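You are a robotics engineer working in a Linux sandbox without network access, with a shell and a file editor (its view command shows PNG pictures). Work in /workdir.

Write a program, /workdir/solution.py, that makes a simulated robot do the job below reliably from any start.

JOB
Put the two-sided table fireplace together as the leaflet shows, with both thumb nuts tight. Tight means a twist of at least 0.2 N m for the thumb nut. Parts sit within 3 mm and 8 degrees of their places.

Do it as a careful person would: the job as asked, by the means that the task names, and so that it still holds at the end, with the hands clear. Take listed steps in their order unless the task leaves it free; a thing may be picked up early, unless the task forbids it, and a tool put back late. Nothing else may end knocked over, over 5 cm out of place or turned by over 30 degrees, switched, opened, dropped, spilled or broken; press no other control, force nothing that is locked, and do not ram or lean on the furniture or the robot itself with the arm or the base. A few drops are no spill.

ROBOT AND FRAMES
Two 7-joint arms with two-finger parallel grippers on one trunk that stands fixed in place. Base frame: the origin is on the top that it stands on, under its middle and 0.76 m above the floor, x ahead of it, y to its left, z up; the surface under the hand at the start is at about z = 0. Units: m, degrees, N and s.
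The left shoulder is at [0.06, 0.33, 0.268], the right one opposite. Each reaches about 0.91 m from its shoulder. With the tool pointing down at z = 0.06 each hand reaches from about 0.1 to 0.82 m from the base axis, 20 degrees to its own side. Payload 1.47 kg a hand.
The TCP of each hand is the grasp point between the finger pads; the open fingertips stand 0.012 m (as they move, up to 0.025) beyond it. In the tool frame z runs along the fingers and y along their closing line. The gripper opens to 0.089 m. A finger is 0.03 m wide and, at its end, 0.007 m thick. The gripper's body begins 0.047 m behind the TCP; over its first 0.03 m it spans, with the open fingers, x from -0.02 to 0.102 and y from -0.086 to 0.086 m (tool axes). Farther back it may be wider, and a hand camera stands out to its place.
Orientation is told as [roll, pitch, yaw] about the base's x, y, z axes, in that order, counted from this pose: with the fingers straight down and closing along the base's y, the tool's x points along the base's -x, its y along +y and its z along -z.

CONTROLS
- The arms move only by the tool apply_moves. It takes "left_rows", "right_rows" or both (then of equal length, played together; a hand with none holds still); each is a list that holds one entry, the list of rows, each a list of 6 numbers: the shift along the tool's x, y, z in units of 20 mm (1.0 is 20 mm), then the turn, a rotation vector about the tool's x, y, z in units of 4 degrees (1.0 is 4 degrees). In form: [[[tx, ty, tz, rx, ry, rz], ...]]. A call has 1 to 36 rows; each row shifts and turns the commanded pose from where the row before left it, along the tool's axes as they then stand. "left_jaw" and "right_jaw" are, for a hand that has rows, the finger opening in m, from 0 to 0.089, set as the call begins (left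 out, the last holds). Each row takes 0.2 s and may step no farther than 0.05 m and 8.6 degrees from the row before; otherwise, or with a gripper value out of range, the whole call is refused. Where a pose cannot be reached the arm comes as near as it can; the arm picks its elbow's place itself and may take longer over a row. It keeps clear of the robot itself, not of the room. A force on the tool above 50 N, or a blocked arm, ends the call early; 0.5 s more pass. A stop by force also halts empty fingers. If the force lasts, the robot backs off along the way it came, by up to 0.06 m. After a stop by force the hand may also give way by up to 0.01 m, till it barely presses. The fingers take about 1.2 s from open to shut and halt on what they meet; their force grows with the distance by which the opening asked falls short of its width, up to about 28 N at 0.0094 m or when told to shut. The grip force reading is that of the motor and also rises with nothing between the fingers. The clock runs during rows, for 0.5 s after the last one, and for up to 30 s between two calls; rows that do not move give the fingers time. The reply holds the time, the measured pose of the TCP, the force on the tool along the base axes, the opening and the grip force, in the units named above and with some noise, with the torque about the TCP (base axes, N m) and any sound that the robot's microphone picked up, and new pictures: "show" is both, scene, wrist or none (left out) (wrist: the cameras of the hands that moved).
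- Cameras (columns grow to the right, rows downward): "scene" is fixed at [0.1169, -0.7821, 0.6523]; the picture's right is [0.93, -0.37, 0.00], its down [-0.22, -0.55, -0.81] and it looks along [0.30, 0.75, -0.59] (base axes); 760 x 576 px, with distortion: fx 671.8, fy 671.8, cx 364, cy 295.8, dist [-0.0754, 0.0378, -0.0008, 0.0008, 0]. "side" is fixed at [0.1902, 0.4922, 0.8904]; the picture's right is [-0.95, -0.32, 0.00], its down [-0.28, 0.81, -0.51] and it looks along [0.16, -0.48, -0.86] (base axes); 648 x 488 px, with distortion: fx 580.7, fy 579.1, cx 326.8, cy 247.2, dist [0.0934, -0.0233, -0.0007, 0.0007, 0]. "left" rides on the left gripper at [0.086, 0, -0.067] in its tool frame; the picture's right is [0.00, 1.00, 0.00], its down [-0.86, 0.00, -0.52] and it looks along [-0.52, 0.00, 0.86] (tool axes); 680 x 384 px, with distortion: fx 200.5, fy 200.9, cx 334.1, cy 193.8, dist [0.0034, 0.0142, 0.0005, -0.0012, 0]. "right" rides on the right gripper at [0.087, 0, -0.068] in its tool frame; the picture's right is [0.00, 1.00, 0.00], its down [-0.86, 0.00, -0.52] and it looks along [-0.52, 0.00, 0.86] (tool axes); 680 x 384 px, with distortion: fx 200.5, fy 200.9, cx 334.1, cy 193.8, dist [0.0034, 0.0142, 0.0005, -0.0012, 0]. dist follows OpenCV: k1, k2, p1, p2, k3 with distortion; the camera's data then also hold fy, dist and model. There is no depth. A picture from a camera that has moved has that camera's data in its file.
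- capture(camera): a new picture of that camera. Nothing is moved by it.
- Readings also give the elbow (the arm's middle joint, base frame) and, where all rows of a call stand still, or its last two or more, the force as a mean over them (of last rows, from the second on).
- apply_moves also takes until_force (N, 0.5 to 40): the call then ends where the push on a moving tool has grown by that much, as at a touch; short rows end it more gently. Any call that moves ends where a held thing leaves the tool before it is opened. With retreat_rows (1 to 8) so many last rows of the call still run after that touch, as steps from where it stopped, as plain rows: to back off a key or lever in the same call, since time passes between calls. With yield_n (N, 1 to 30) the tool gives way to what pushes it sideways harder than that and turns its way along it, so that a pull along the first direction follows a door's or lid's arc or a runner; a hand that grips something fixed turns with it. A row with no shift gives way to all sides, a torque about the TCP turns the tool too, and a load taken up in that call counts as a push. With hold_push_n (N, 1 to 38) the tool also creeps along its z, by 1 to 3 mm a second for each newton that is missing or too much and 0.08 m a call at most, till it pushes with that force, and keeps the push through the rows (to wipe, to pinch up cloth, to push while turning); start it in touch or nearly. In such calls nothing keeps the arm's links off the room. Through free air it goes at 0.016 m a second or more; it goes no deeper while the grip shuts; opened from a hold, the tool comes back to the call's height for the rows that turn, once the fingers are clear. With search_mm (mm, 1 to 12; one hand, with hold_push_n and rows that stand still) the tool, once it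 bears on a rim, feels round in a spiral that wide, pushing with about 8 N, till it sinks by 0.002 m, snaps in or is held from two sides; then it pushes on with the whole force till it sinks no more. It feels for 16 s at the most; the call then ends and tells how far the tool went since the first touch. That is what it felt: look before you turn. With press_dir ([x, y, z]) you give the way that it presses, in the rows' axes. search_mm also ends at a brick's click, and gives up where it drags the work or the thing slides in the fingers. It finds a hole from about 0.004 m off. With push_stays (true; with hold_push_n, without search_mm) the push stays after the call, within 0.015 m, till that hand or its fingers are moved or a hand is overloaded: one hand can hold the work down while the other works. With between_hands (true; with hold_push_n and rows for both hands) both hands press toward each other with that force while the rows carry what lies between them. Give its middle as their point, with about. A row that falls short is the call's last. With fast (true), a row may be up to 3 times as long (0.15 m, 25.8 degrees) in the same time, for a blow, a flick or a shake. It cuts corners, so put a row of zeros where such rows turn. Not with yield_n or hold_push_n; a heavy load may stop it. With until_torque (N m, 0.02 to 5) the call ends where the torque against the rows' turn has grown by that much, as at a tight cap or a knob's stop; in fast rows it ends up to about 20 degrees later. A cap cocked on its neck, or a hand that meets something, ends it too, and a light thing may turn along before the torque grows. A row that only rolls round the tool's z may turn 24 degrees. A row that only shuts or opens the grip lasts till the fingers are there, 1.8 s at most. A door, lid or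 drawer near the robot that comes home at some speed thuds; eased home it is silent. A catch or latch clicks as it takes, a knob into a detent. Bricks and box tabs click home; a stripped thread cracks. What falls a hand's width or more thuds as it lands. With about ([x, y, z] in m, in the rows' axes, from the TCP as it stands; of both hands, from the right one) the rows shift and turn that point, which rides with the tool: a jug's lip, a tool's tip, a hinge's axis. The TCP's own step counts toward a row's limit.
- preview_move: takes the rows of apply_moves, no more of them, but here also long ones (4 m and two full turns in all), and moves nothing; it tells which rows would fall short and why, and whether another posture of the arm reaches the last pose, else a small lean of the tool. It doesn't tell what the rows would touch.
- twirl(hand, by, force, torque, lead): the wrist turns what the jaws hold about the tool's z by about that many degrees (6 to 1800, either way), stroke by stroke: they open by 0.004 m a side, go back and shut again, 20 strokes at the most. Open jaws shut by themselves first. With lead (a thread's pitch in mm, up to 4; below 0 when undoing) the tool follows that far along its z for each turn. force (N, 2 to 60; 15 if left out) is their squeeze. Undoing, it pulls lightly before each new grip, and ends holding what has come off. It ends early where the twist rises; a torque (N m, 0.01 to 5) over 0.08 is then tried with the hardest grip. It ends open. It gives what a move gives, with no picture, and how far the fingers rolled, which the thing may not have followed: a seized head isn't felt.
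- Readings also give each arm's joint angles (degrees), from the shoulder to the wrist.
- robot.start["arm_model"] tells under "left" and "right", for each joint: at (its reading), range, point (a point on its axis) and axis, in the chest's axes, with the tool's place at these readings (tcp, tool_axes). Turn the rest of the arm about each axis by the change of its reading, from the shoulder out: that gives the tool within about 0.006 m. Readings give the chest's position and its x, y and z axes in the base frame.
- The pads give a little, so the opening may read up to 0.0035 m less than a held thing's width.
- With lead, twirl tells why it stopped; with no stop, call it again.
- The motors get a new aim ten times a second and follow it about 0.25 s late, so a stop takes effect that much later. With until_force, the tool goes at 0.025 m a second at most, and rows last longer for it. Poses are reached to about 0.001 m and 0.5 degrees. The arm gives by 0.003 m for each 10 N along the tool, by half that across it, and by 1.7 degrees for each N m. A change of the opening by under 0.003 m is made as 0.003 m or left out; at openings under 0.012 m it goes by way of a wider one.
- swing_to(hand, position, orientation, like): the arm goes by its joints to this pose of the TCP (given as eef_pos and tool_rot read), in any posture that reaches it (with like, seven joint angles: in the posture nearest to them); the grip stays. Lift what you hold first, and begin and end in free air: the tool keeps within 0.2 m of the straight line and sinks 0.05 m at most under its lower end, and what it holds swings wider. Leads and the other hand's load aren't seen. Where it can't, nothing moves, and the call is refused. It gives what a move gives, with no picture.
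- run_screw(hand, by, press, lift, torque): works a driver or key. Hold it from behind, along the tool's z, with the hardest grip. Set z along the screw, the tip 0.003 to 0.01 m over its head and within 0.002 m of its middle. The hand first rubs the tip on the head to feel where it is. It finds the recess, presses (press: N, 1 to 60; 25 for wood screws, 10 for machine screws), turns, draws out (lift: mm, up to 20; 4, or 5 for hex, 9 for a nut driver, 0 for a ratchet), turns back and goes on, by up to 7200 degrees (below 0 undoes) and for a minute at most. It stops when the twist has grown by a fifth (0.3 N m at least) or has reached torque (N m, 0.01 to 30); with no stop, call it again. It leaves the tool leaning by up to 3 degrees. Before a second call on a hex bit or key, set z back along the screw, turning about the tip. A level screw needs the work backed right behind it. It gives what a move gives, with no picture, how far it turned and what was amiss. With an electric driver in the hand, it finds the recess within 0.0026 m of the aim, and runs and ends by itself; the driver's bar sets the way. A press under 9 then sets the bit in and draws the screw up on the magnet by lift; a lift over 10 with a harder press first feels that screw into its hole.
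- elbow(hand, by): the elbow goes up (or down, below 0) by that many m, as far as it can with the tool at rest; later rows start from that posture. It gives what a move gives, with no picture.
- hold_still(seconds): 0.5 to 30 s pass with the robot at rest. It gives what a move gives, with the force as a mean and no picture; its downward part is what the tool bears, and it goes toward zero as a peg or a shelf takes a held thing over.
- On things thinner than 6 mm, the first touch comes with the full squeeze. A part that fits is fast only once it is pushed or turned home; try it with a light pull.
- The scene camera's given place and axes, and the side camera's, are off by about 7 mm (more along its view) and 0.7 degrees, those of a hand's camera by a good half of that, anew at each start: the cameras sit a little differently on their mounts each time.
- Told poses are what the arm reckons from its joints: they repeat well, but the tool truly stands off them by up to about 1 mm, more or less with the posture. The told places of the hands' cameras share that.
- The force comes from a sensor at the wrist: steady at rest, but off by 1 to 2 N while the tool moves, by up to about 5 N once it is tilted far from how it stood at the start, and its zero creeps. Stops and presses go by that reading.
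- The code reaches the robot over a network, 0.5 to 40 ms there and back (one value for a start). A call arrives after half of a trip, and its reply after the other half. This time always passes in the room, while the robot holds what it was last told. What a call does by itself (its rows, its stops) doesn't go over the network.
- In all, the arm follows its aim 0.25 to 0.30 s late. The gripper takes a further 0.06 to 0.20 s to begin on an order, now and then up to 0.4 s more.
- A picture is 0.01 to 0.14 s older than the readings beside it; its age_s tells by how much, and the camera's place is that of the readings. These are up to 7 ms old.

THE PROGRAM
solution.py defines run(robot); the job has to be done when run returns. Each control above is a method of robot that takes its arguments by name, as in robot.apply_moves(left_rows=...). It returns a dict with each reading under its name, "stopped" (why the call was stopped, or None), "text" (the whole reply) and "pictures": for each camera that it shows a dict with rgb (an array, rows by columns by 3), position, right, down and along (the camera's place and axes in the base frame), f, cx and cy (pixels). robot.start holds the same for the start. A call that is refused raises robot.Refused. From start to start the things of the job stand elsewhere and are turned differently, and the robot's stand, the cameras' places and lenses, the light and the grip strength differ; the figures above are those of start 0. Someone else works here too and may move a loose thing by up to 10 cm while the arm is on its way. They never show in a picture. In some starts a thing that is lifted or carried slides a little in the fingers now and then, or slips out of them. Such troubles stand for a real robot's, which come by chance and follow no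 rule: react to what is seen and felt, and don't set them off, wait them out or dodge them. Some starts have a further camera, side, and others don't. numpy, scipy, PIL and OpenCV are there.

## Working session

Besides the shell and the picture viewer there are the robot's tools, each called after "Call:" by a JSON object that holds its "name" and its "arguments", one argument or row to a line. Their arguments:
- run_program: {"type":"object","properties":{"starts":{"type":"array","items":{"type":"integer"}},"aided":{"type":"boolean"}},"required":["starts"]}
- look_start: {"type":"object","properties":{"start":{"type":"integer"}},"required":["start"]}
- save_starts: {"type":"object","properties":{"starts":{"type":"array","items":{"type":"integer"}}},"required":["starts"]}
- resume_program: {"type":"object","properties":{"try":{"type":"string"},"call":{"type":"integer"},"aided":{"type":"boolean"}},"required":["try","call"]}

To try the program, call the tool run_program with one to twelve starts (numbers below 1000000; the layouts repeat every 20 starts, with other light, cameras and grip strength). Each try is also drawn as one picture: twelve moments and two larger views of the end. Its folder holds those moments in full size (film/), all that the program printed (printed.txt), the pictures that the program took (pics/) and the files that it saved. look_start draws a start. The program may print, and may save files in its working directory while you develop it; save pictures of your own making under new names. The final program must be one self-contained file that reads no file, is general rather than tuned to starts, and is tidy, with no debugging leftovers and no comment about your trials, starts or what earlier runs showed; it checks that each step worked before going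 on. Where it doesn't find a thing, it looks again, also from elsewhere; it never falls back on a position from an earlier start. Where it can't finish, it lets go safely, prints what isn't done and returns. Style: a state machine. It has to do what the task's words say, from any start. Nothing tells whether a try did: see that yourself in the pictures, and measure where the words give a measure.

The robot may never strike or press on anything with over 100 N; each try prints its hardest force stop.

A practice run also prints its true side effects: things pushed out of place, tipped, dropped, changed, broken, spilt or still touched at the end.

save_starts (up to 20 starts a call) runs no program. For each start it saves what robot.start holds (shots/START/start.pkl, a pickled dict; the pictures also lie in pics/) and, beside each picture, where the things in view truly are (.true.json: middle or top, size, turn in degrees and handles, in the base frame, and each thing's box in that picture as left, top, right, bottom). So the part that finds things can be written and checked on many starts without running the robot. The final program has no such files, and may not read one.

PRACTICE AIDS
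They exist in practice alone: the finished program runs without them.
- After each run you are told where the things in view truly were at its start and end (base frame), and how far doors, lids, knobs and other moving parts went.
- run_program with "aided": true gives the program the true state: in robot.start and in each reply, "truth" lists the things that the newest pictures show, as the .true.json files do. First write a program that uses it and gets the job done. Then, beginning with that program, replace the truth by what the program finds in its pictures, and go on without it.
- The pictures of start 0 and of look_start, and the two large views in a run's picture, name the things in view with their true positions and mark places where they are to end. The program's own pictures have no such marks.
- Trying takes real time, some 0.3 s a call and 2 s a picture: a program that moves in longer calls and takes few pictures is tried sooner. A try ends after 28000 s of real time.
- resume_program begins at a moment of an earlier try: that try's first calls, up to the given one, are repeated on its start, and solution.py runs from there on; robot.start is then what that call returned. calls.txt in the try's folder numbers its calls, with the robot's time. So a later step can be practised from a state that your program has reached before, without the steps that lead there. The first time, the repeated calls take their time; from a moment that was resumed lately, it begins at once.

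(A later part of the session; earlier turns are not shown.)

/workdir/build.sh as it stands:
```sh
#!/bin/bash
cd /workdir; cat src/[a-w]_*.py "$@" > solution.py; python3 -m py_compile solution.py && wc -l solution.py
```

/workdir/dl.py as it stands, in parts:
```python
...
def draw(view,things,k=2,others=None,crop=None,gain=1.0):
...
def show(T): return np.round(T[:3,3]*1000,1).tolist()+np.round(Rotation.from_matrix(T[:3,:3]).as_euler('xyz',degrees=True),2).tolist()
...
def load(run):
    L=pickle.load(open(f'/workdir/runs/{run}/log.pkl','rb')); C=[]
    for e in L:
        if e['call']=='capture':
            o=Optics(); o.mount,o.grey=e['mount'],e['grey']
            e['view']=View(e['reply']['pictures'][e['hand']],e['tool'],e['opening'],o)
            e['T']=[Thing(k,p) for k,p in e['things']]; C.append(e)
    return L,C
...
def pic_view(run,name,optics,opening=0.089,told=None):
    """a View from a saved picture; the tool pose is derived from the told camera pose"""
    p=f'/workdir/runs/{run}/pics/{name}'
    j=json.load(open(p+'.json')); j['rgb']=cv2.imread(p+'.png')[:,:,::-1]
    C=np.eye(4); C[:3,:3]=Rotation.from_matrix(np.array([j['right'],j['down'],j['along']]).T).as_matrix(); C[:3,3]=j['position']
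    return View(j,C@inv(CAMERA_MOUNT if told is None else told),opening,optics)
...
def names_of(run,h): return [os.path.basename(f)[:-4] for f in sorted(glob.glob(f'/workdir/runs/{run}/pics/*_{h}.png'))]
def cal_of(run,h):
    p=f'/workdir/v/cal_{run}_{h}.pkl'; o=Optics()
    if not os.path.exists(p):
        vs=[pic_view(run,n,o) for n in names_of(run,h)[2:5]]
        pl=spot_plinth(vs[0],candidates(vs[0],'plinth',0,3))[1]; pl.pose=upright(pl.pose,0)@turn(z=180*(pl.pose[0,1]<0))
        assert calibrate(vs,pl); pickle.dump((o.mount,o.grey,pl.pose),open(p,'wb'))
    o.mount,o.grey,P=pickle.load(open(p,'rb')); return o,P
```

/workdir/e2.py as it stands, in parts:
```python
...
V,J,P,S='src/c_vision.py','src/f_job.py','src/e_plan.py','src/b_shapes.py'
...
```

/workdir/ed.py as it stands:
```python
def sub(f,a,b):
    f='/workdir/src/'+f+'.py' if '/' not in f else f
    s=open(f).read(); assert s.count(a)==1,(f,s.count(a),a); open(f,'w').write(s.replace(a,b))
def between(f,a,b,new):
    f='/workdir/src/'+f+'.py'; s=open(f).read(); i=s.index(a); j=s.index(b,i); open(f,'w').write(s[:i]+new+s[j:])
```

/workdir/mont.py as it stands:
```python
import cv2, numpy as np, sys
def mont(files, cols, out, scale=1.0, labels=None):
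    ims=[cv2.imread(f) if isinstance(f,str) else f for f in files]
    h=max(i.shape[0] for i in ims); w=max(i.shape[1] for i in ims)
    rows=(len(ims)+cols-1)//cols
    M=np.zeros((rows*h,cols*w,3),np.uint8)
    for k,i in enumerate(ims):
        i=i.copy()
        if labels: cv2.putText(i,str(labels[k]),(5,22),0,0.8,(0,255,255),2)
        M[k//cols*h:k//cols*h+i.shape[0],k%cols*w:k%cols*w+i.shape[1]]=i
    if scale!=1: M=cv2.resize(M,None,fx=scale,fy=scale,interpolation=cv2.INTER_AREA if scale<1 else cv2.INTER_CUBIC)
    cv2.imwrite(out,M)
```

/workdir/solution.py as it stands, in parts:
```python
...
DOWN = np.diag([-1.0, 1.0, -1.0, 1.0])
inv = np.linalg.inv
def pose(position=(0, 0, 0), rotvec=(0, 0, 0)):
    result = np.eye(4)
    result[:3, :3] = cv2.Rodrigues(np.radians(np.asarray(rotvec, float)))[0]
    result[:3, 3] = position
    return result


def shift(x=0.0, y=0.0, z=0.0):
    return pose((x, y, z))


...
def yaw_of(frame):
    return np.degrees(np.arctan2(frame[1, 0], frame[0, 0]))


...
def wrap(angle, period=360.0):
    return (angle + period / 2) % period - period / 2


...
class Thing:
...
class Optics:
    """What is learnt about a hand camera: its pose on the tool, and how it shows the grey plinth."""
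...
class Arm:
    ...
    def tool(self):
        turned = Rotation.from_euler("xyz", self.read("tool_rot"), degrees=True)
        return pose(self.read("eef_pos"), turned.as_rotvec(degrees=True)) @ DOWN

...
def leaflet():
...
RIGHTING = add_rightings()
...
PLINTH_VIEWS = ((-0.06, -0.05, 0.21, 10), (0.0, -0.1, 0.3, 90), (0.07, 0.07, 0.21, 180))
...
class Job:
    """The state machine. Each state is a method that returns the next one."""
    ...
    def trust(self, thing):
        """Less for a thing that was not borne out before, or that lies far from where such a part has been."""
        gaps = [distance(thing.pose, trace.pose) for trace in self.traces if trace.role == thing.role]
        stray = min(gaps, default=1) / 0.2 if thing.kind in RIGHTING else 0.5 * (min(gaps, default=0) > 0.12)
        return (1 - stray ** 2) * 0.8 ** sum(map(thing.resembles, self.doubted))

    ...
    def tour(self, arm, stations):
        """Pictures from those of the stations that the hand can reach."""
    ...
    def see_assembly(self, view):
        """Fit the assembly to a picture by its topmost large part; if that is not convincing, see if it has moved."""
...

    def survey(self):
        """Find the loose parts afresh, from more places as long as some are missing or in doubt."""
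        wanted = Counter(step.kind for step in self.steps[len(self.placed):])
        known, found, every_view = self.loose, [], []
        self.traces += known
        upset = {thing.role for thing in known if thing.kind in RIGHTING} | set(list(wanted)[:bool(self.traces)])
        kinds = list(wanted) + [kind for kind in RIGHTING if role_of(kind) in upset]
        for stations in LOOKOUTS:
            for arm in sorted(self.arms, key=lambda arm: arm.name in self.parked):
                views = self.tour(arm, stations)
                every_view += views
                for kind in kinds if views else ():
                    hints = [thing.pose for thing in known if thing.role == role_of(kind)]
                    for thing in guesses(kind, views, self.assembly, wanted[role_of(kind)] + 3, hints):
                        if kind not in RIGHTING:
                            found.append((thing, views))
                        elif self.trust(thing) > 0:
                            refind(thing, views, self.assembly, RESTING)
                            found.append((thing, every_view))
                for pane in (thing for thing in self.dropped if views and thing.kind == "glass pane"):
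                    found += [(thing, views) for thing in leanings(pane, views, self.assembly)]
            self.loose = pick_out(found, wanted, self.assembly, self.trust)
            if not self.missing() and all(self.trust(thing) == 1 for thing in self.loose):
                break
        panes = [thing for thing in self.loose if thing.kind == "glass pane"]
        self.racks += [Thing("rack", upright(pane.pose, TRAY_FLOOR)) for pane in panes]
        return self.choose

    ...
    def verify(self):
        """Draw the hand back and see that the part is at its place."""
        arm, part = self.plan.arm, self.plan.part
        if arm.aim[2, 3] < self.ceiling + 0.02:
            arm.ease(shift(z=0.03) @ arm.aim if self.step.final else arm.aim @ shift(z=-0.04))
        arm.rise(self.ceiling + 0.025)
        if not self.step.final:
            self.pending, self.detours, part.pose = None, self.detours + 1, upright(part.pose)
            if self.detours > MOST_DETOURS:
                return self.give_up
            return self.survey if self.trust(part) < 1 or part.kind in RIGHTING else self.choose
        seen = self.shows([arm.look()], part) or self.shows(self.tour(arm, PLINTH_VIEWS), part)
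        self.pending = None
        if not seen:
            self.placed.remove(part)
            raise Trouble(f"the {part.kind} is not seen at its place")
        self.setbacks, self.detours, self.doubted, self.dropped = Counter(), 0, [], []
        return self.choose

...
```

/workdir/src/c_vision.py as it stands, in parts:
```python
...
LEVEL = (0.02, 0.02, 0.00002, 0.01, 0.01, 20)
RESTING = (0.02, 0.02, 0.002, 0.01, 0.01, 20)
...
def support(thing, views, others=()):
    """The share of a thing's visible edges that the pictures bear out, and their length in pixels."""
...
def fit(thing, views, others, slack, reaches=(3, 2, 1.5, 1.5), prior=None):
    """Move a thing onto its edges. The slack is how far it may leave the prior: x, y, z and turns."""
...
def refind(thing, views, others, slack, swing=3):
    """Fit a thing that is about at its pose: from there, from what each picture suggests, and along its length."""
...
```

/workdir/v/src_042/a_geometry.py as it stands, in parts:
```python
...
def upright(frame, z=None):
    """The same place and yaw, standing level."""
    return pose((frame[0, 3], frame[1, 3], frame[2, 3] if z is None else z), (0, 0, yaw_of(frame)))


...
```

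```bash
cd /workdir && python - <<'E'
from ed import *
sub('f_job','''    def survey(self):
''','''    def review(self):
        """When setbacks pile up, make sure of the assembly from above before looking for the parts."""
        for view in self.tour(self.plan.arm, PLINTH_VIEWS[:1]) if self.detours > 3 else ():
            self.see_assembly(view)
        return self.survey

    def survey(self):
''')
sub('f_job',"return self.survey if self.trust(part) < 1 or part.kind in RIGHTING else self.choose","return self.review if self.trust(part) < 1 or part.kind in RIGHTING else self.choose")
E
cat > t79.py <<'E'
# see_assembly on hand-empty views across the plinth, perturbed
from dl import *
L,C=load('036_start29'); S=leaflet()
for e in C:
    if e['state'] in('verify','learn_optics') and e['T']:
        P=C[-1]['T'][0].pose; t=inv(P)@e['tool']@DOWN
        if abs(wrap(yaw_of(t),180))<60 or np.hypot(*t[:2,3])>.13: continue
        out=[]
        for d in ((0,0),(-.014,0),(.05,.03)):
            j=Job.__new__(Job); j.plinth=Thing('plinth',P@shift(*d)); j.steps=S; j.placed=[Thing(s.kind,j.plinth.pose@s.place) for s in S[:e['step']]]; j.loose=[]
            try: j.see_assembly(e['view']); out.append(show(inv(P)@j.plinth.pose)[:2])
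            except Trouble: out.append('trouble')
        print(e['n'],e['step'],show(t),out)
E
python t79.py; ./build.sh && awk 'length>120' solution.py && python -c "import solution" && cp solution.py v/final_043.py && rm -rf v/src_043 && cp -r src v/src_043
```

```text
8 0 [35.8, 22.0, 209.5, -0.2, 0.11, 99.6] [[5.4, -0.2], [5.0, -0.2], [5.7, -0.2]]
14 0 [-69.5, -18.5, 210.3, 0.0, -0.21, -90.3] [[-1.6, 2.5], [-0.8, 2.6], [-1.2, 2.6]]
19 0 [-33.4, 26.1, 209.7, -0.1, 0.11, 79.6] [[2.0, 0.4], [2.1, 0.4], [2.1, 0.4]]
25 0 [71.5, -14.9, 209.6, 0.0, -0.11, -90.2] [[-0.4, 0.9], [-0.8, 0.9], [-0.9, 1.0]]
251 4 [101.6, -26.1, 204.4, 0.0, 19.89, -90.2] [[1.0, 1.0], [1.1, 1.1], [1.2, 1.1]]
281 5 [-97.5, -25.1, 204.9, 0.1, 16.59, -90.1] [[1.4, 0.3], [1.5, 0.3], [1.5, 0.3]]
312 6 [100.6, -10.6, 203.7, 0.0, -0.01, -90.5] [[0.6, 1.4], [0.7, 1.4], [2.0, 1.5]]
346 7 [-98.3, 1.0, 204.8, -0.0, 0.19, -89.6] [[1.4, 0.6], [1.7, 0.6], [1.6, 0.6]]
436 9 [-99.2, 0.8, 204.7, -0.1, 0.29, -90.3] [[1.2, 0.6], [1.8, 0.6], [1.8, 0.6]]
566 12 [0.9, 0.5, 241.1, -0.2, -0.11, -90.2] [[0.2, -0.3], [1.5, -0.3], [0.3, -0.3]]
666 14 [-98.7, 1.2, 241.7, -0.1, 0.39, -84.1] [[0.9, 0.1], [1.0, 0.1], [2.7, 0.1]]
1809 solution.py
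```

Call:
{"name": "run_program", "arguments": {
  "starts": [56,63,47,49,60]
}}

```text
start 56: the program ran to its end; ended at 1216 s after 504 calls; force stops 0; side effects: none; picture: runs/043_start56/film.png
truly, at the start (base frame, m): burner middle [0.458, 0.283, 0.035], turned -88.0 degrees; brown log middle [0.516, 0.283, 0.014], turned -92.0 degrees; white log middle [0.293, -0.166, 0.014], turned -3.0 degrees; sandstone block middle [0.26, 0.331, 0.023], turned -2.0 degrees; sandstone block middle [0.4, 0.235, 0.023], turned -1.0 degrees; slate block middle [0.26, 0.235, 0.023], turned 0.0 degrees; slate block middle [0.33, 0.331, 0.023], turned 1.0 degrees; sandstone block middle [0.4, 0.331, 0.023], turned 2.0 degrees; sandstone block middle [0.33, 0.235, 0.023], turned 3.0 degrees; glass pane middle [0.463, -0.171, 0.066], turned -3.0 degrees; glass pane middle [0.46, -0.213, 0.066], turned -3.0 degrees; fireplace hood middle [0.38, -0.306, 0.029], turned -3.0 degrees; thumb nut middle [0.241, -0.211, 0.013], turned -173.0 degrees; thumb nut middle [0.327, -0.217, 0.013], turned 87.0 degrees; fireplace plinth middle [0.42, 0.015, 0.078], turned -90.0 degrees; leaflet middle [0.661, -0.002, 0.133], turned -92.0 degrees
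truly, at the end (base frame, m): burner middle [0.42, 0.015, 0.05], turned -90.0 degrees; brown log middle [0.42, 0.015, 0.059], turned -90.0 degrees; white log middle [0.42, 0.015, 0.077], turned 90.0 degrees; sandstone block middle [0.42, 0.115, 0.126], turned 90.0 degrees; sandstone block middle [0.42, -0.085, 0.054], turned 90.0 degrees; slate block middle [0.42, 0.114, 0.09], turned -90.0 degrees; slate block middle [0.42, -0.085, 0.09], turned 90.0 degrees; sandstone block middle [0.419, -0.085, 0.126], turned 90.0 degrees; sandstone block middle [0.42, 0.115, 0.054], turned 90.0 degrees; glass pane middle [0.383, 0.015, 0.081], turned -90.0 degrees; glass pane middle [0.46, 0.016, 0.081], turned -90.0 degrees; fireplace hood middle [0.42, 0.015, 0.168], turned -90.0 degrees; thumb nut middle [0.42, 0.115, 0.156], turned 54.0 degrees; thumb nut middle [0.42, -0.085, 0.156], turned 163.0 degrees; kettle lid middle [0.534, 0.496, 0.215], turned to -0.0 degrees (shut 0.0, open 82.0); water jug middle [0.29, 0.57, 0.105], turned 110.0 degrees
truly, parts that move: kettle lid turns from 0 (shut) to 82 (open) degrees: -0 at the start, -0 to -0 on the way, -0 at the end
The fireplace is put together and both nuts are tight.

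start 63: the program ran to its end; ended at 1368 s after 628 calls; force stops 0; side effects: none; picture: runs/043_start63/film.png
truly, at the start (base frame, m): burner middle [0.458, 0.183, 0.035], turned -88.0 degrees; brown log middle [0.516, 0.183, 0.014], turned -92.0 degrees; white log middle [0.295, -0.27, 0.014], turned 0.0 degrees; sandstone block middle [0.26, 0.231, 0.023], turned -2.0 degrees; sandstone block middle [0.4, 0.135, 0.023], turned -1.0 degrees; slate block middle [0.26, 0.135, 0.023], turned 0.0 degrees; slate block middle [0.33, 0.231, 0.023], turned 1.0 degrees; sandstone block middle [0.4, 0.231, 0.023], turned 2.0 degrees; sandstone block middle [0.329, 0.115, 0.023], turned -41.0 degrees; glass pane middle [0.465, -0.265, 0.066], turned 0.0 degrees; glass pane middle [0.465, -0.307, 0.066], turned 0.0 degrees; fireplace hood middle [0.39, -0.405, 0.029], turned 0.0 degrees; thumb nut middle [0.291, -0.329, 0.013], turned -80.0 degrees; thumb nut middle [0.357, -0.315, 0.013], turned 84.0 degrees; fireplace plinth middle [0.42, -0.085, 0.078], turned -90.0 degrees; kettle lid middle [0.534, 0.396, 0.215], turned to -0.0 degrees (shut 0.0, open 82.0)
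truly, at the end (base frame, m): burner middle [0.42, -0.085, 0.05], turned -90.0 degrees; brown log middle [0.42, -0.084, 0.059], turned -90.0 degrees; white log middle [0.42, -0.085, 0.077], turned -90.0 degrees; sandstone block middle [0.42, 0.015, 0.126], turned 90.0 degrees; sandstone block middle [0.42, 0.015, 0.054], turned 90.0 degrees; slate block middle [0.42, -0.185, 0.09], turned 90.0 degrees; slate block middle [0.421, 0.015, 0.09], turned 90.0 degrees; sandstone block middle [0.42, -0.184, 0.054], turned 90.0 degrees; sandstone block middle [0.42, -0.185, 0.126], turned 90.0 degrees; glass pane middle [0.38, -0.084, 0.081], turned 90.0 degrees; glass pane middle [0.46, -0.084, 0.081], turned 90.0 degrees; fireplace hood middle [0.42, -0.086, 0.168], turned -90.0 degrees; thumb nut middle [0.42, -0.185, 0.156], turned -33.0 degrees; thumb nut middle [0.42, 0.015, 0.156], turned 140.0 degrees; kettle lid middle [0.534, 0.396, 0.215], turned to -0.0 degrees (shut 0.0, open 82.0); water jug middle [0.29, 0.47, 0.105], turned 110.0 degrees
truly, parts that move: kettle lid turns from 0 (shut) to 82 (open) degrees: -0 at the start, -0 to -0 on the way, -0 at the end
carry: the right hand did not get where it was sent (stopped in row 4 (right hand): the held thing left the tool; the commanded pose is now the measured one)
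carry: the right hand did not get where it was sent (stopped in row 5 (right hand): the held thing left the tool; the commanded pose is now the measured one)
align: the thumb nut sits badly in the hand
stand: the right hand did not get where it was sent (stopped in row 31 (right hand): the held thing left the tool; the commanded pose is now the measured one)
The fireplace is put together and both nuts are tight.

start 47: the program ran to its end; ended at 1861 s after 711 calls; force stops 0; side effects: none; picture: runs/043_start47/film.png
truly, at the start (base frame, m): burner middle [0.408, 0.233, 0.035], turned -88.0 degrees; brown log middle [0.464, 0.264, 0.014], turned 77.0 degrees; white log middle [0.245, -0.22, 0.014], turned 0.0 degrees; sandstone block middle [0.21, 0.281, 0.023], turned -2.0 degrees; sandstone block middle [0.35, 0.185, 0.023], turned -1.0 degrees; slate block middle [0.213, 0.159, 0.023], turned -176.0 degrees; slate block middle [0.28, 0.281, 0.023], turned 1.0 degrees; sandstone block middle [0.35, 0.281, 0.023], turned 2.0 degrees; sandstone block middle [0.28, 0.185, 0.023], turned 3.0 degrees; glass pane middle [0.415, -0.215, 0.066], turned 0.0 degrees; glass pane middle [0.415, -0.257, 0.066], turned 0.0 degrees; fireplace hood middle [0.34, -0.355, 0.029], turned 0.0 degrees; thumb nut middle [0.212, -0.269, 0.013], turned 90.0 degrees; thumb nut middle [0.282, -0.269, 0.013], turned 90.0 degrees; leaflet middle [0.614, -0.03, 0.133], turned -89.0 degrees; fireplace plinth middle [0.37, -0.035, 0.078], turned -90.0 degrees
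truly, at the end (base frame, m): burner middle [0.37, -0.035, 0.05], turned -90.0 degrees; brown log middle [0.37, -0.035, 0.059], turned 90.0 degrees; white log middle [0.37, -0.035, 0.077], turned -90.0 degrees; sandstone block middle [0.37, 0.065, 0.126], turned 90.0 degrees; sandstone block middle [0.37, 0.065, 0.054], turned 90.0 degrees; slate block middle [0.37, -0.135, 0.09], turned -90.0 degrees; slate block middle [0.37, 0.065, 0.09], turned 90.0 degrees; sandstone block middle [0.369, -0.135, 0.054], turned 90.0 degrees; sandstone block middle [0.37, -0.135, 0.126], turned 90.0 degrees; glass pane middle [0.33, -0.034, 0.081], turned -90.0 degrees; glass pane middle [0.41, -0.034, 0.081], turned -90.0 degrees; fireplace hood middle [0.37, -0.035, 0.168], turned -90.0 degrees; thumb nut middle [0.37, 0.065, 0.156], turned 124.0 degrees; thumb nut middle [0.37, -0.135, 0.156], turned 164.0 degrees; kettle lid middle [0.484, 0.446, 0.215], turned to -0.0 degrees (shut 0.0, open 82.0); water jug middle [0.24, 0.52, 0.105], turned 110.0 degrees
truly, parts that move: kettle lid turns from 0 (shut) to 82 (open) degrees: -0 at the start, -0 to -0 on the way, -0 at the end
carry: the right hand did not get where it was sent (stopped in row 4 (right hand): the held thing left the tool; the commanded pose is now the measured one)
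carry: the right hand did not get where it was sent (stopped in row 4 (right hand): the held thing left the tool; the commanded pose is now the measured one)
approach: the white log is not where it was seen
The fireplace is put together and both nuts are tight.

start 49: the program ran to its end; ended at 1424 s after 593 calls; force stops 0; side effects: none; picture: runs/043_start49/film.png
truly, at the start (base frame, m): burner middle [0.408, 0.233, 0.035], turned -88.0 degrees; brown log middle [0.466, 0.233, 0.014], turned -92.0 degrees; white log middle [0.245, -0.22, 0.014], turned 0.0 degrees; sandstone block middle [0.21, 0.281, 0.023], turned -2.0 degrees; sandstone block middle [0.35, 0.185, 0.023], turned -1.0 degrees; slate block middle [0.21, 0.185, 0.023], turned 0.0 degrees; slate block middle [0.273, 0.274, 0.023], turned 92.0 degrees; sandstone block middle [0.35, 0.281, 0.023], turned 2.0 degrees; sandstone block middle [0.28, 0.185, 0.023], turned 3.0 degrees; glass pane middle [0.415, -0.215, 0.066], turned 0.0 degrees; glass pane middle [0.415, -0.257, 0.066], turned 0.0 degrees; fireplace hood middle [0.34, -0.355, 0.029], turned 0.0 degrees; thumb nut middle [0.212, -0.269, 0.013], turned 90.0 degrees; thumb nut middle [0.282, -0.269, 0.013], turned 90.0 degrees; water jug middle [0.24, 0.52, 0.105], turned 110.0 degrees; kettle lid middle [0.484, 0.446, 0.215], turned to -0.0 degrees (shut 0.0, open 82.0)
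truly, at the end (base frame, m): burner middle [0.37, -0.035, 0.05], turned -90.0 degrees; brown log middle [0.37, -0.035, 0.059], turned -90.0 degrees; white log middle [0.37, -0.035, 0.077], turned -90.0 degrees; sandstone block middle [0.37, 0.065, 0.126], turned 90.0 degrees; sandstone block middle [0.37, 0.065, 0.054], turned 90.0 degrees; slate block middle [0.37, 0.066, 0.09], turned 90.0 degrees; slate block middle [0.37, -0.134, 0.09], turned -90.0 degrees; sandstone block middle [0.369, -0.135, 0.054], turned 90.0 degrees; sandstone block middle [0.369, -0.134, 0.126], turned 90.0 degrees; glass pane middle [0.33, -0.034, 0.081], turned -90.0 degrees; glass pane middle [0.41, -0.034, 0.081], turned -90.0 degrees; fireplace hood middle [0.37, -0.036, 0.168], turned -90.0 degrees; thumb nut middle [0.37, 0.065, 0.156], turned 142.0 degrees; thumb nut middle [0.37, -0.135, 0.156], turned -152.0 degrees; kettle lid middle [0.484, 0.446, 0.215], turned to -0.0 degrees (shut 0.0, open 82.0); water jug middle [0.24, 0.52, 0.105], turned 110.0 degrees
truly, parts that move: kettle lid turns from 0 (shut) to 82 (open) degrees: -0 at the start, -0 to -0 on the way, -0 at the end
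The fireplace is put together and both nuts are tight.

start 60: the program ran to its end; ended at 2015 s after 918 calls; force stops 0; side effects: none; picture: runs/043_start60/film.png
truly, at the start (base frame, m): burner middle [0.458, 0.233, 0.035], turned -88.0 degrees; brown log middle [0.516, 0.233, 0.014], turned -92.0 degrees; white log middle [0.294, -0.213, 0.014], turned -1.0 degrees; sandstone block middle [0.26, 0.281, 0.023], turned -2.0 degrees; sandstone block middle [0.4, 0.185, 0.023], turned -1.0 degrees; slate block middle [0.26, 0.185, 0.023], turned 0.0 degrees; slate block middle [0.33, 0.281, 0.023], turned 1.0 degrees; sandstone block middle [0.4, 0.281, 0.023], turned 2.0 degrees; sandstone block middle [0.33, 0.185, 0.023], turned 3.0 degrees; glass pane middle [0.464, -0.211, 0.066], turned -1.0 degrees; glass pane middle [0.464, -0.253, 0.066], turned -1.0 degrees; fireplace hood middle [0.388, -0.349, 0.029], turned -1.0 degrees; thumb nut middle [0.29, -0.259, 0.013], turned 3.0 degrees; thumb nut middle [0.365, -0.213, 0.013], turned -73.0 degrees; fireplace plinth middle [0.42, -0.035, 0.078], turned -90.0 degrees; leaflet middle [0.655, -0.035, 0.133], turned -90.0 degrees
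truly, at the end (base frame, m): burner middle [0.421, -0.035, 0.05], turned -89.0 degrees; white log middle [0.421, -0.035, 0.077], turned 91.0 degrees; sandstone block middle [0.42, 0.064, 0.126], turned 90.0 degrees; sandstone block middle [0.422, -0.136, 0.126], turned -90.0 degrees; slate block middle [0.422, -0.136, 0.09], turned 90.0 degrees; slate block middle [0.42, 0.064, 0.09], turned 90.0 degrees; sandstone block middle [0.419, 0.064, 0.054], turned 91.0 degrees; sandstone block middle [0.421, -0.135, 0.054], turned -89.0 degrees; glass pane middle [0.381, -0.035, 0.081], turned -90.0 degrees; glass pane middle [0.461, -0.034, 0.081], turned -90.0 degrees; fireplace hood middle [0.42, -0.036, 0.168], turned -90.0 degrees; thumb nut middle [0.421, -0.135, 0.156], turned 127.0 degrees; thumb nut middle [0.42, 0.065, 0.156], turned 166.0 degrees; kettle lid middle [0.534, 0.446, 0.215], turned to -0.0 degrees (shut 0.0, open 82.0); water jug middle [0.29, 0.52, 0.105], turned 110.0 degrees; kettle middle [0.507, 0.454, 0.114], turned 165.0 degrees
truly, parts that move: kettle lid turns from 0 (shut) to 82 (open) degrees: -0 at the start, -0 to -0 on the way, -0 at the end
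grasp: the fingers do not get down to the thumb nut
approach: the thumb nut is not where it was seen
approach: the thumb nut is not where it was seen
approach: the thumb nut is not where it was seen
grasp: the right hand did not get where it was sent (None)
recover: the hand is caught
approach: the thumb nut is not where it was seen
approach: the thumb nut is not where it was seen
approach: the thumb nut is not where it was seen
The fireplace is put together and both nuts are tight.
```

```bash
cd /workdir; cmp solution.py v/final_043.py; cat t72.py; cat > t80.py <<'E'
from dl import *
run=sys.argv[1]
calls=[l.split() for l in open(f'runs/{run}/calls.txt')]; caps=[c for c in calls if c[3]=='capture']
ns=sorted([n for n in names_of(run,'left')+names_of(run,'right') if not n.startswith('000')],key=lambda n:int(n.split('_')[0]))
last=0
for c,n in zip(caps,ns):
    t=pic_view(run,n,Optics()).tool@DOWN; i=int(c[0])
    if int(sys.argv[2])<=i<=int(sys.argv[3]): print(c[0],c[1],n,[round(x) for x in show(t)],''.join(k[3][0] for k in calls[last:i-2]))
    last=i
E
python t80.py 043_start60 380 1000
```

```text
from dl import *
for run in sys.argv[1:]:
    cal={h:cal_of(run,h) for h in ('left','right')}
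    print(run,[show(c[1]) for c in cal.values()])
    for f in sorted(glob.glob(f'runs/{run}/pics/*_[lr]*.png'))[12:]:
        n=os.path.basename(f)[:-4]; o,P=cal[n[4:]]
        j=json.load(open(f[:-4]+'.json')); C=np.eye(4); C[:3,:3]=Rotation.from_matrix(np.array([j['right'],j['down'],j['along']]).T).as_matrix(); C[:3,3]=j['position']
        T=inv(P)@C@inv(CAMERA_MOUNT)@DOWN
        if abs(T[0,3])<.125 and abs(T[1,3])<.045 and T[2,3]<.203: print('  ',n[:5],*show(T),end=';')
    print()
383 691.7 422_right [458, -34, 205, 0, 0, -90] aa
386 695.7 425_right [464, -206, 204, 0, 0, -1] s
390 700.9 429_right [464, -207, 162, 0, 0, -1] aa
398 712.2 437_right [379, -94, 310, 0, 0, -90] aaaaas
402 722.0 442_right [379, -35, 174, 0, 0, -90] aa
426 759.5 467_right [379, -34, 151, 0, 0, -90] aaaaaaaaaaaaaaaaaaaaaa
430 763.5 471_right [380, -34, 205, 0, 0, -90] aa
433 766.2 474_right [387, -348, 204, 0, 0, -91] s
437 775.2 478_right [387, -347, 87, 0, 0, -91] aa
445 787.9 486_right [358, -34, 236, 0, 0, -180] aaaaas
449 793.9 490_right [419, -35, 221, 0, 0, -180] aa
458 808.4 500_right [419, -35, 241, 0, 0, -180] aaaaaaa
461 815.2 503_right [289, -258, 241, 0, 0, 173] s
465 825.5 507_right [289, -258, 56, 0, 0, 168] aa
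473 837.3 515_right [458, -180, 246, 0, 0, -50] aaaaas
477 843.2 519_right [418, -134, 195, 0, 0, -50] aa
496 1025.3 541_right [419, -135, 241, 0, 0, -159] aaaaaaaataataataa
501 1046.3 547_left [355, -211, 243, 0, -23, -2] ass
505 1057.4 551_left [355, -212, 56, 0, -23, -1] aa
512 1073.3 558_left [378, 201, 260, 0, 0, 90] aaaas
515 1076.8 561_left [412, 225, 260, 0, 0, 180] s
520 1084.9 566_right [379, -270, 260, 0, 0, -90] ass
523 1088.3 569_right [413, -295, 259, 0, 0, -180] s
526 1105.6 573_right [354, -210, 242, -8, -23, 12] s
530 1116.3 577_right [354, -211, 54, -8, -23, 13] aa
535 1128.7 582_right [379, -271, 259, 0, 0, -90] aas
538 1132.2 585_right [413, -294, 260, 0, 0, -180] s
543 1139.8 590_left [378, 201, 261, 0, 0, 90] ass
546 1143.2 593_left [413, 226, 260, 0, 0, -180] s
549 1148.0 596_left [403, -19, 243, 0, 0, 10] s
552 1152.9 599_left [313, 40, 243, 0, 0, 170] s
557 1161.2 604_right [404, -49, 242, 0, 0, -10] ass
560 1166.1 608_right [315, -109, 242, 0, 0, -170] s
563 1170.8 611_right [419, -400, 300, 0, 0, -90] s
567 1175.0 615_left [418, 331, 300, 0, 0, 90] ss
570 1191.0 618_left [352, -212, 243, -8, -31, 6] s
574 1202.5 622_left [354, -213, 53, -8, -31, 10] aa
579 1214.7 627_left [379, 201, 261, 0, 0, 90] aas
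582 1218.1 630_left [412, 226, 261, 0, 0, 180] s
587 1225.3 635_right [379, -270, 260, 0, 0, -90] ass
590 1228.8 639_right [412, -294, 259, 0, 0, -180] s
593 1233.6 642_right [403, -49, 242, 0, 0, -10] s
596 1238.5 645_right [314, -109, 242, 0, 0, -170] s
601 1246.9 650_left [403, -20, 242, 0, 0, 10] ass
604 1251.8 653_left [314, 40, 243, 0, 0, 170] s
607 1256.4 656_left [418, 331, 301, 0, 0, 90] s
611 1261.2 660_right [419, -400, 301, 0, 0, -90] ss
615 1279.7 664_left [353, -212, 242, 0, -31, -8] ss
619 1290.4 668_left [353, -210, 55, 0, -31, -10] aa
624 1303.0 674_left [379, 201, 261, 0, 0, 90] aas
627 1307.2 677_left [412, 225, 260, 0, 0, 180] s
632 1314.4 682_right [379, -270, 260, 0, 0, -90] ass
635 1317.9 685_right [412, -294, 260, 0, 0, 180] s
638 1322.7 688_right [403, -49, 242, 0, 0, -10] s
641 1327.6 691_right [315, -110, 242, 0, 0, -170] s
646 1336.3 696_left [402, -20, 242, 0, 0, 10] ass
649 1341.2 699_left [313, 40, 242, 0, 0, 170] s
652 1345.8 702_left [418, 331, 300, 0, 0, 90] s
656 1350.6 706_right [419, -400, 300, 0, 0, -90] ss
659 1366.9 709_right [359, -211, 242, 8, 15, -169] s
663 1376.8 714_right [358, -210, 55, 8, 15, 180] aa
673 1395.0 724_right [379, -270, 260, 0, 0, -90] ahaaaaas
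676 1398.5 727_right [413, -294, 260, 0, 0, 180] s
681 1406.8 732_left [378, 201, 260, 0, 0, 90] ass
684 1410.2 735_left [412, 226, 261, 0, 0, 180] s
687 1415.1 738_left [403, -19, 243, 0, 0, 10] s
690 1420.0 741_left [314, 40, 243, 0, 0, 170] s
695 1428.2 746_right [404, -49, 242, 0, 0, -10] ass
698 1433.1 749_right [315, -110, 242, 0, 0, -170] s
701 1438.6 752_right [419, -400, 300, 0, 0, -90] s
705 1442.9 757_left [418, 331, 301, 0, 0, 90] ss
708 1459.2 760_left [352, -212, 243, -8, -31, 8] s
712 1470.6 764_left [353, -213, 53, -8, -31, 13] aa
717 1482.8 769_left [378, 201, 260, 0, 0, 90] aas
720 1486.2 772_left [412, 226, 260, 0, 0, 180] s
725 1493.7 777_right [379, -270, 260, 0, 0, -90] ass
728 1497.1 780_right [413, -294, 260, 0, 0, -180] s
731 1502.1 783_right [404, -49, 242, 0, 0, -10] s
734 1507.0 786_right [314, -108, 242, 0, 0, -170] s
739 1515.2 791_left [403, -20, 243, 0, 0, 10] ass
742 1520.2 795_left [314, 40, 243, 0, 0, 170] s
745 1524.8 798_left [419, 332, 300, 0, 0, 90] s
749 1530.4 802_right [418, -401, 300, 0, 0, -90] ss
752 1546.2 805_right [352, -211, 242, 0, -31, -14] s
756 1556.8 809_right [352, -211, 54, 0, -31, -9] aa
761 1569.1 814_right [379, -270, 260, 0, 0, -90] aas
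764 1572.5 817_right [413, -294, 260, 0, 0, 180] s
769 1580.7 822_left [379, 202, 260, 0, 0, 90] ass
772 1584.3 825_left [412, 226, 261, 0, 0, -180] s
775 1589.1 828_left [403, -19, 243, 0, 0, 10] s
778 1594.0 831_left [314, 41, 243, 0, 0, 170] s
783 1603.1 837_right [404, -49, 242, 0, 0, -10] ass
786 1608.0 840_right [314, -109, 242, 0, 0, -170] s
789 1612.7 843_right [419, -400, 299, 0, 0, -90] s
793 1618.4 847_left [418, 332, 300, 0, 0, 90] ss
797 1637.0 851_right [355, -210, 241, -8, -23, 3] ss
801 1647.7 855_right [356, -209, 53, -8, -23, 5] aa
806 1660.3 860_right [379, -270, 260, 0, 0, -90] aas
809 1663.8 863_right [413, -294, 260, 0, 0, -180] s
814 1672.0 868_left [379, 202, 261, 0, 0, 90] ass
817 1675.4 871_left [413, 226, 260, 0, 0, -180] s
820 1680.3 874_left [403, -19, 243, 0, 0, 10] s
823 1685.3 878_left [314, 41, 243, 0, 0, 170] s
828 1694.5 883_right [403, -48, 241, 0, 0, -10] ass
831 1699.4 886_right [314, -109, 242, 0, 0, -170] s
834 1704.1 889_right [419, -400, 300, 0, 0, -90] s
838 1708.1 893_left [418, 331, 300, 0, 0, 90] ss
841 1723.8 896_left [356, -211, 243, -8, -23, 5] s
845 1735.2 900_left [356, -210, 55, -8, -23, 10] aa
853 1745.7 908_left [270, -32, 250, 0, -23, -20] aaaaas
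862 1765.3 917_left [443, -70, 243, 0, 0, 10] aaaaaas
865 1769.3 920_left [380, 200, 261, 0, 0, 90] s
868 1772.7 923_left [414, 225, 260, 0, 0, 180] s
873 1780.1 929_right [381, -271, 260, 0, 0, -90] ass
876 1783.5 932_right [415, -295, 260, 0, 0, 180] s
881 1803.1 937_left [276, -34, 242, 0, 0, 109] ass
885 1813.4 941_left [278, -34, 54, 0, 0, 101] aa
893 1824.2 949_left [458, 110, 249, 0, 0, 50] aaaaas
897 1829.9 953_left [419, 65, 198, 0, 0, 50] aa
916 2012.3 974_left [419, 66, 242, 0, 0, 56] aaaaaaaataataataa
```

View /workdir/runs/043_start60/film.png

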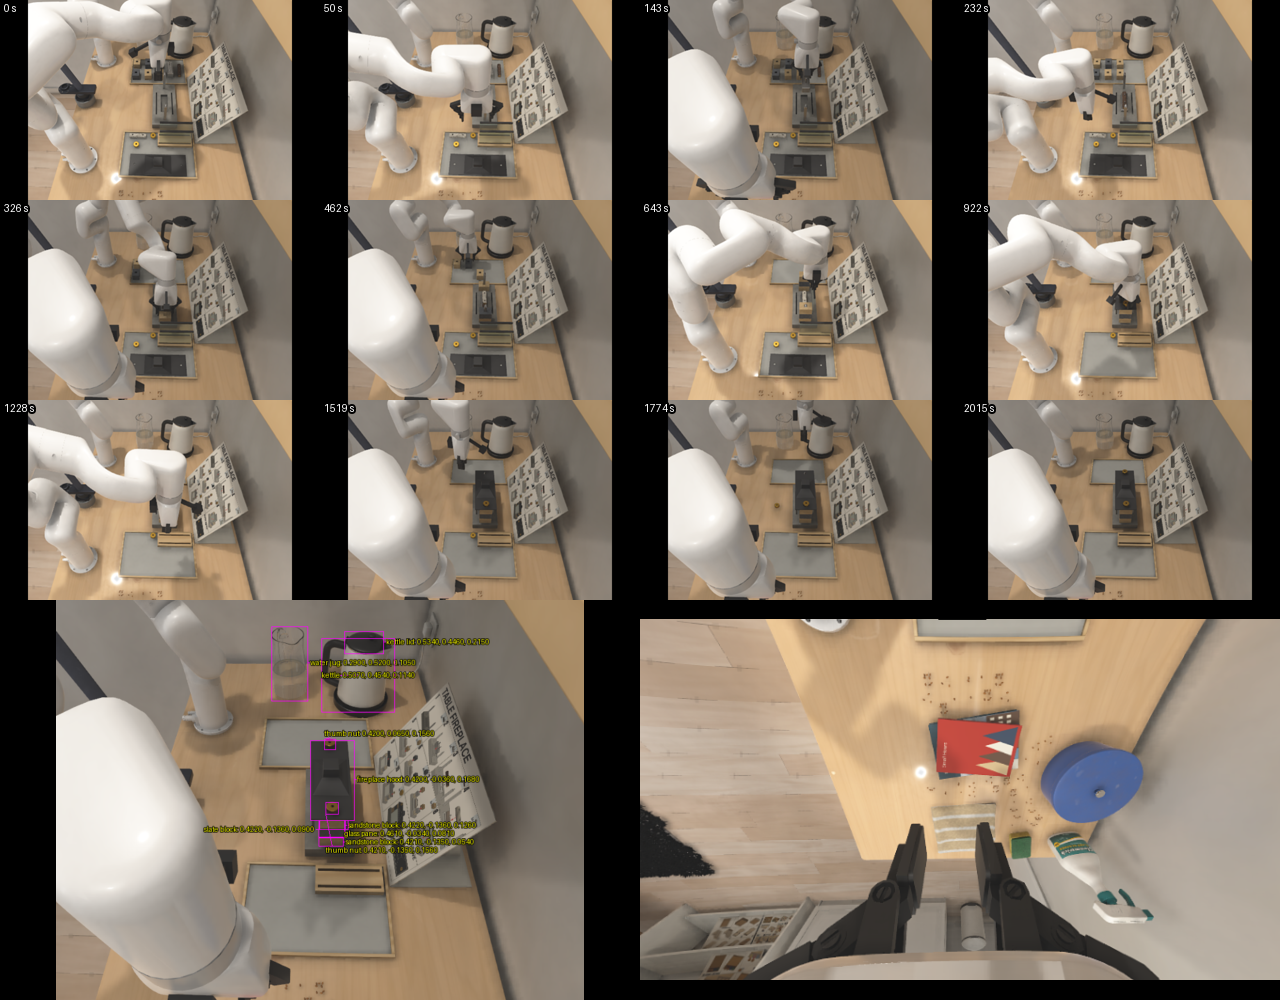

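```bash
cd /workdir && cat > t81.py <<'E'
from dl import *
run='043_start60'; S=leaflet(); ims=[]
for a,b in (('547_left','551_left'),('573_right','577_right'),('618_left','622_left'),('664_left','668_left'),('709_right','714_right'),('760_left','764_left'),('805_right','809_right'),('851_right','855_right'),('896_left','900_left')):
    o,P=cal_of(run,a.split('_')[1]); A=[Thing('plinth',P)]+[Thing(s.kind,P@s.place) for s in S[:13]]
    vs=[pic_view(run,a,o,.034),pic_view(run,b,o,.038)]
    n=Thing('thumb nut',shift(.365,-.213,.005)); m1=refind(n,vs[:1],A,RESTING); p1=show(n.pose)[:3]; i1=draw(vs[0],[n],3,A,300)
    m2=refind(n,vs,A,RESTING); p2=show(n.pose)[:3]; fit(n,vs,A,LEVEL,prior=upright(n.pose,.005))
    print(a,round(m1,2),p1,round(m2,2),p2,show(n.pose)[:3],[np.round(support(n,[v],A),2) for v in vs])
    ims.append(np.hstack([i1,draw(vs[1],[n],2,A,300)]))
ims.append(ims[0]*0)
cv2.imwrite('v/a.png',np.vstack([np.hstack(ims[i:i+2]) for i in range(0,10,2)]))
E
python t81.py
```

```text
547_left 0.77 [365.1, -212.4, 4.7] 0.81 [364.1, -212.2, 6.6] [366.4, -212.5, 5.0] [array([  0.57, 113.5 ]), array([  0.69, 162.64])]
573_right 0.81 [363.8, -212.2, 4.6] 0.84 [363.3, -212.5, 6.0] [364.9, -212.4, 5.0] [array([  0.61, 115.2 ]), array([  0.8 , 167.27])]
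618_left 0.77 [365.4, -212.3, 4.7] 0.77 [364.5, -212.4, 6.3] [365.6, -212.5, 5.0] [array([  0.76, 131.2 ]), array([  0.34, 161.49])]
664_left 0.73 [365.5, -212.4, 4.7] 0.77 [364.5, -212.2, 6.3] [365.9, -212.3, 5.0] [array([  0.67, 130.33]), array([  0.5 , 160.07])]
709_right 0.69 [365.4, -212.0, 4.8] 0.75 [365.3, -211.8, 4.8] [365.4, -211.8, 5.0] [array([ 0.68, 85.4 ]), array([  0.73, 192.19])]
760_left 0.78 [365.1, -212.5, 4.7] 0.77 [364.2, -212.5, 6.4] [365.5, -212.4, 5.0] [array([  0.75, 131.08]), array([  0.36, 160.84])]
805_right 0.79 [363.6, -212.0, 4.9] 0.78 [363.1, -211.8, 5.6] [363.7, -211.9, 5.0] [array([  0.77, 133.77]), array([  0.68, 163.58])]
851_right 0.82 [363.7, -212.2, 4.7] 0.85 [362.9, -212.0, 6.2] [364.8, -212.2, 5.0] [array([  0.63, 117.27]), array([  0.75, 168.83])]
896_left 0.77 [364.9, -212.6, 4.5] 0.79 [364.0, -212.3, 6.5] [366.5, -212.4, 5.0] [array([  0.54, 114.68]), array([  0.65, 165.22])]
```

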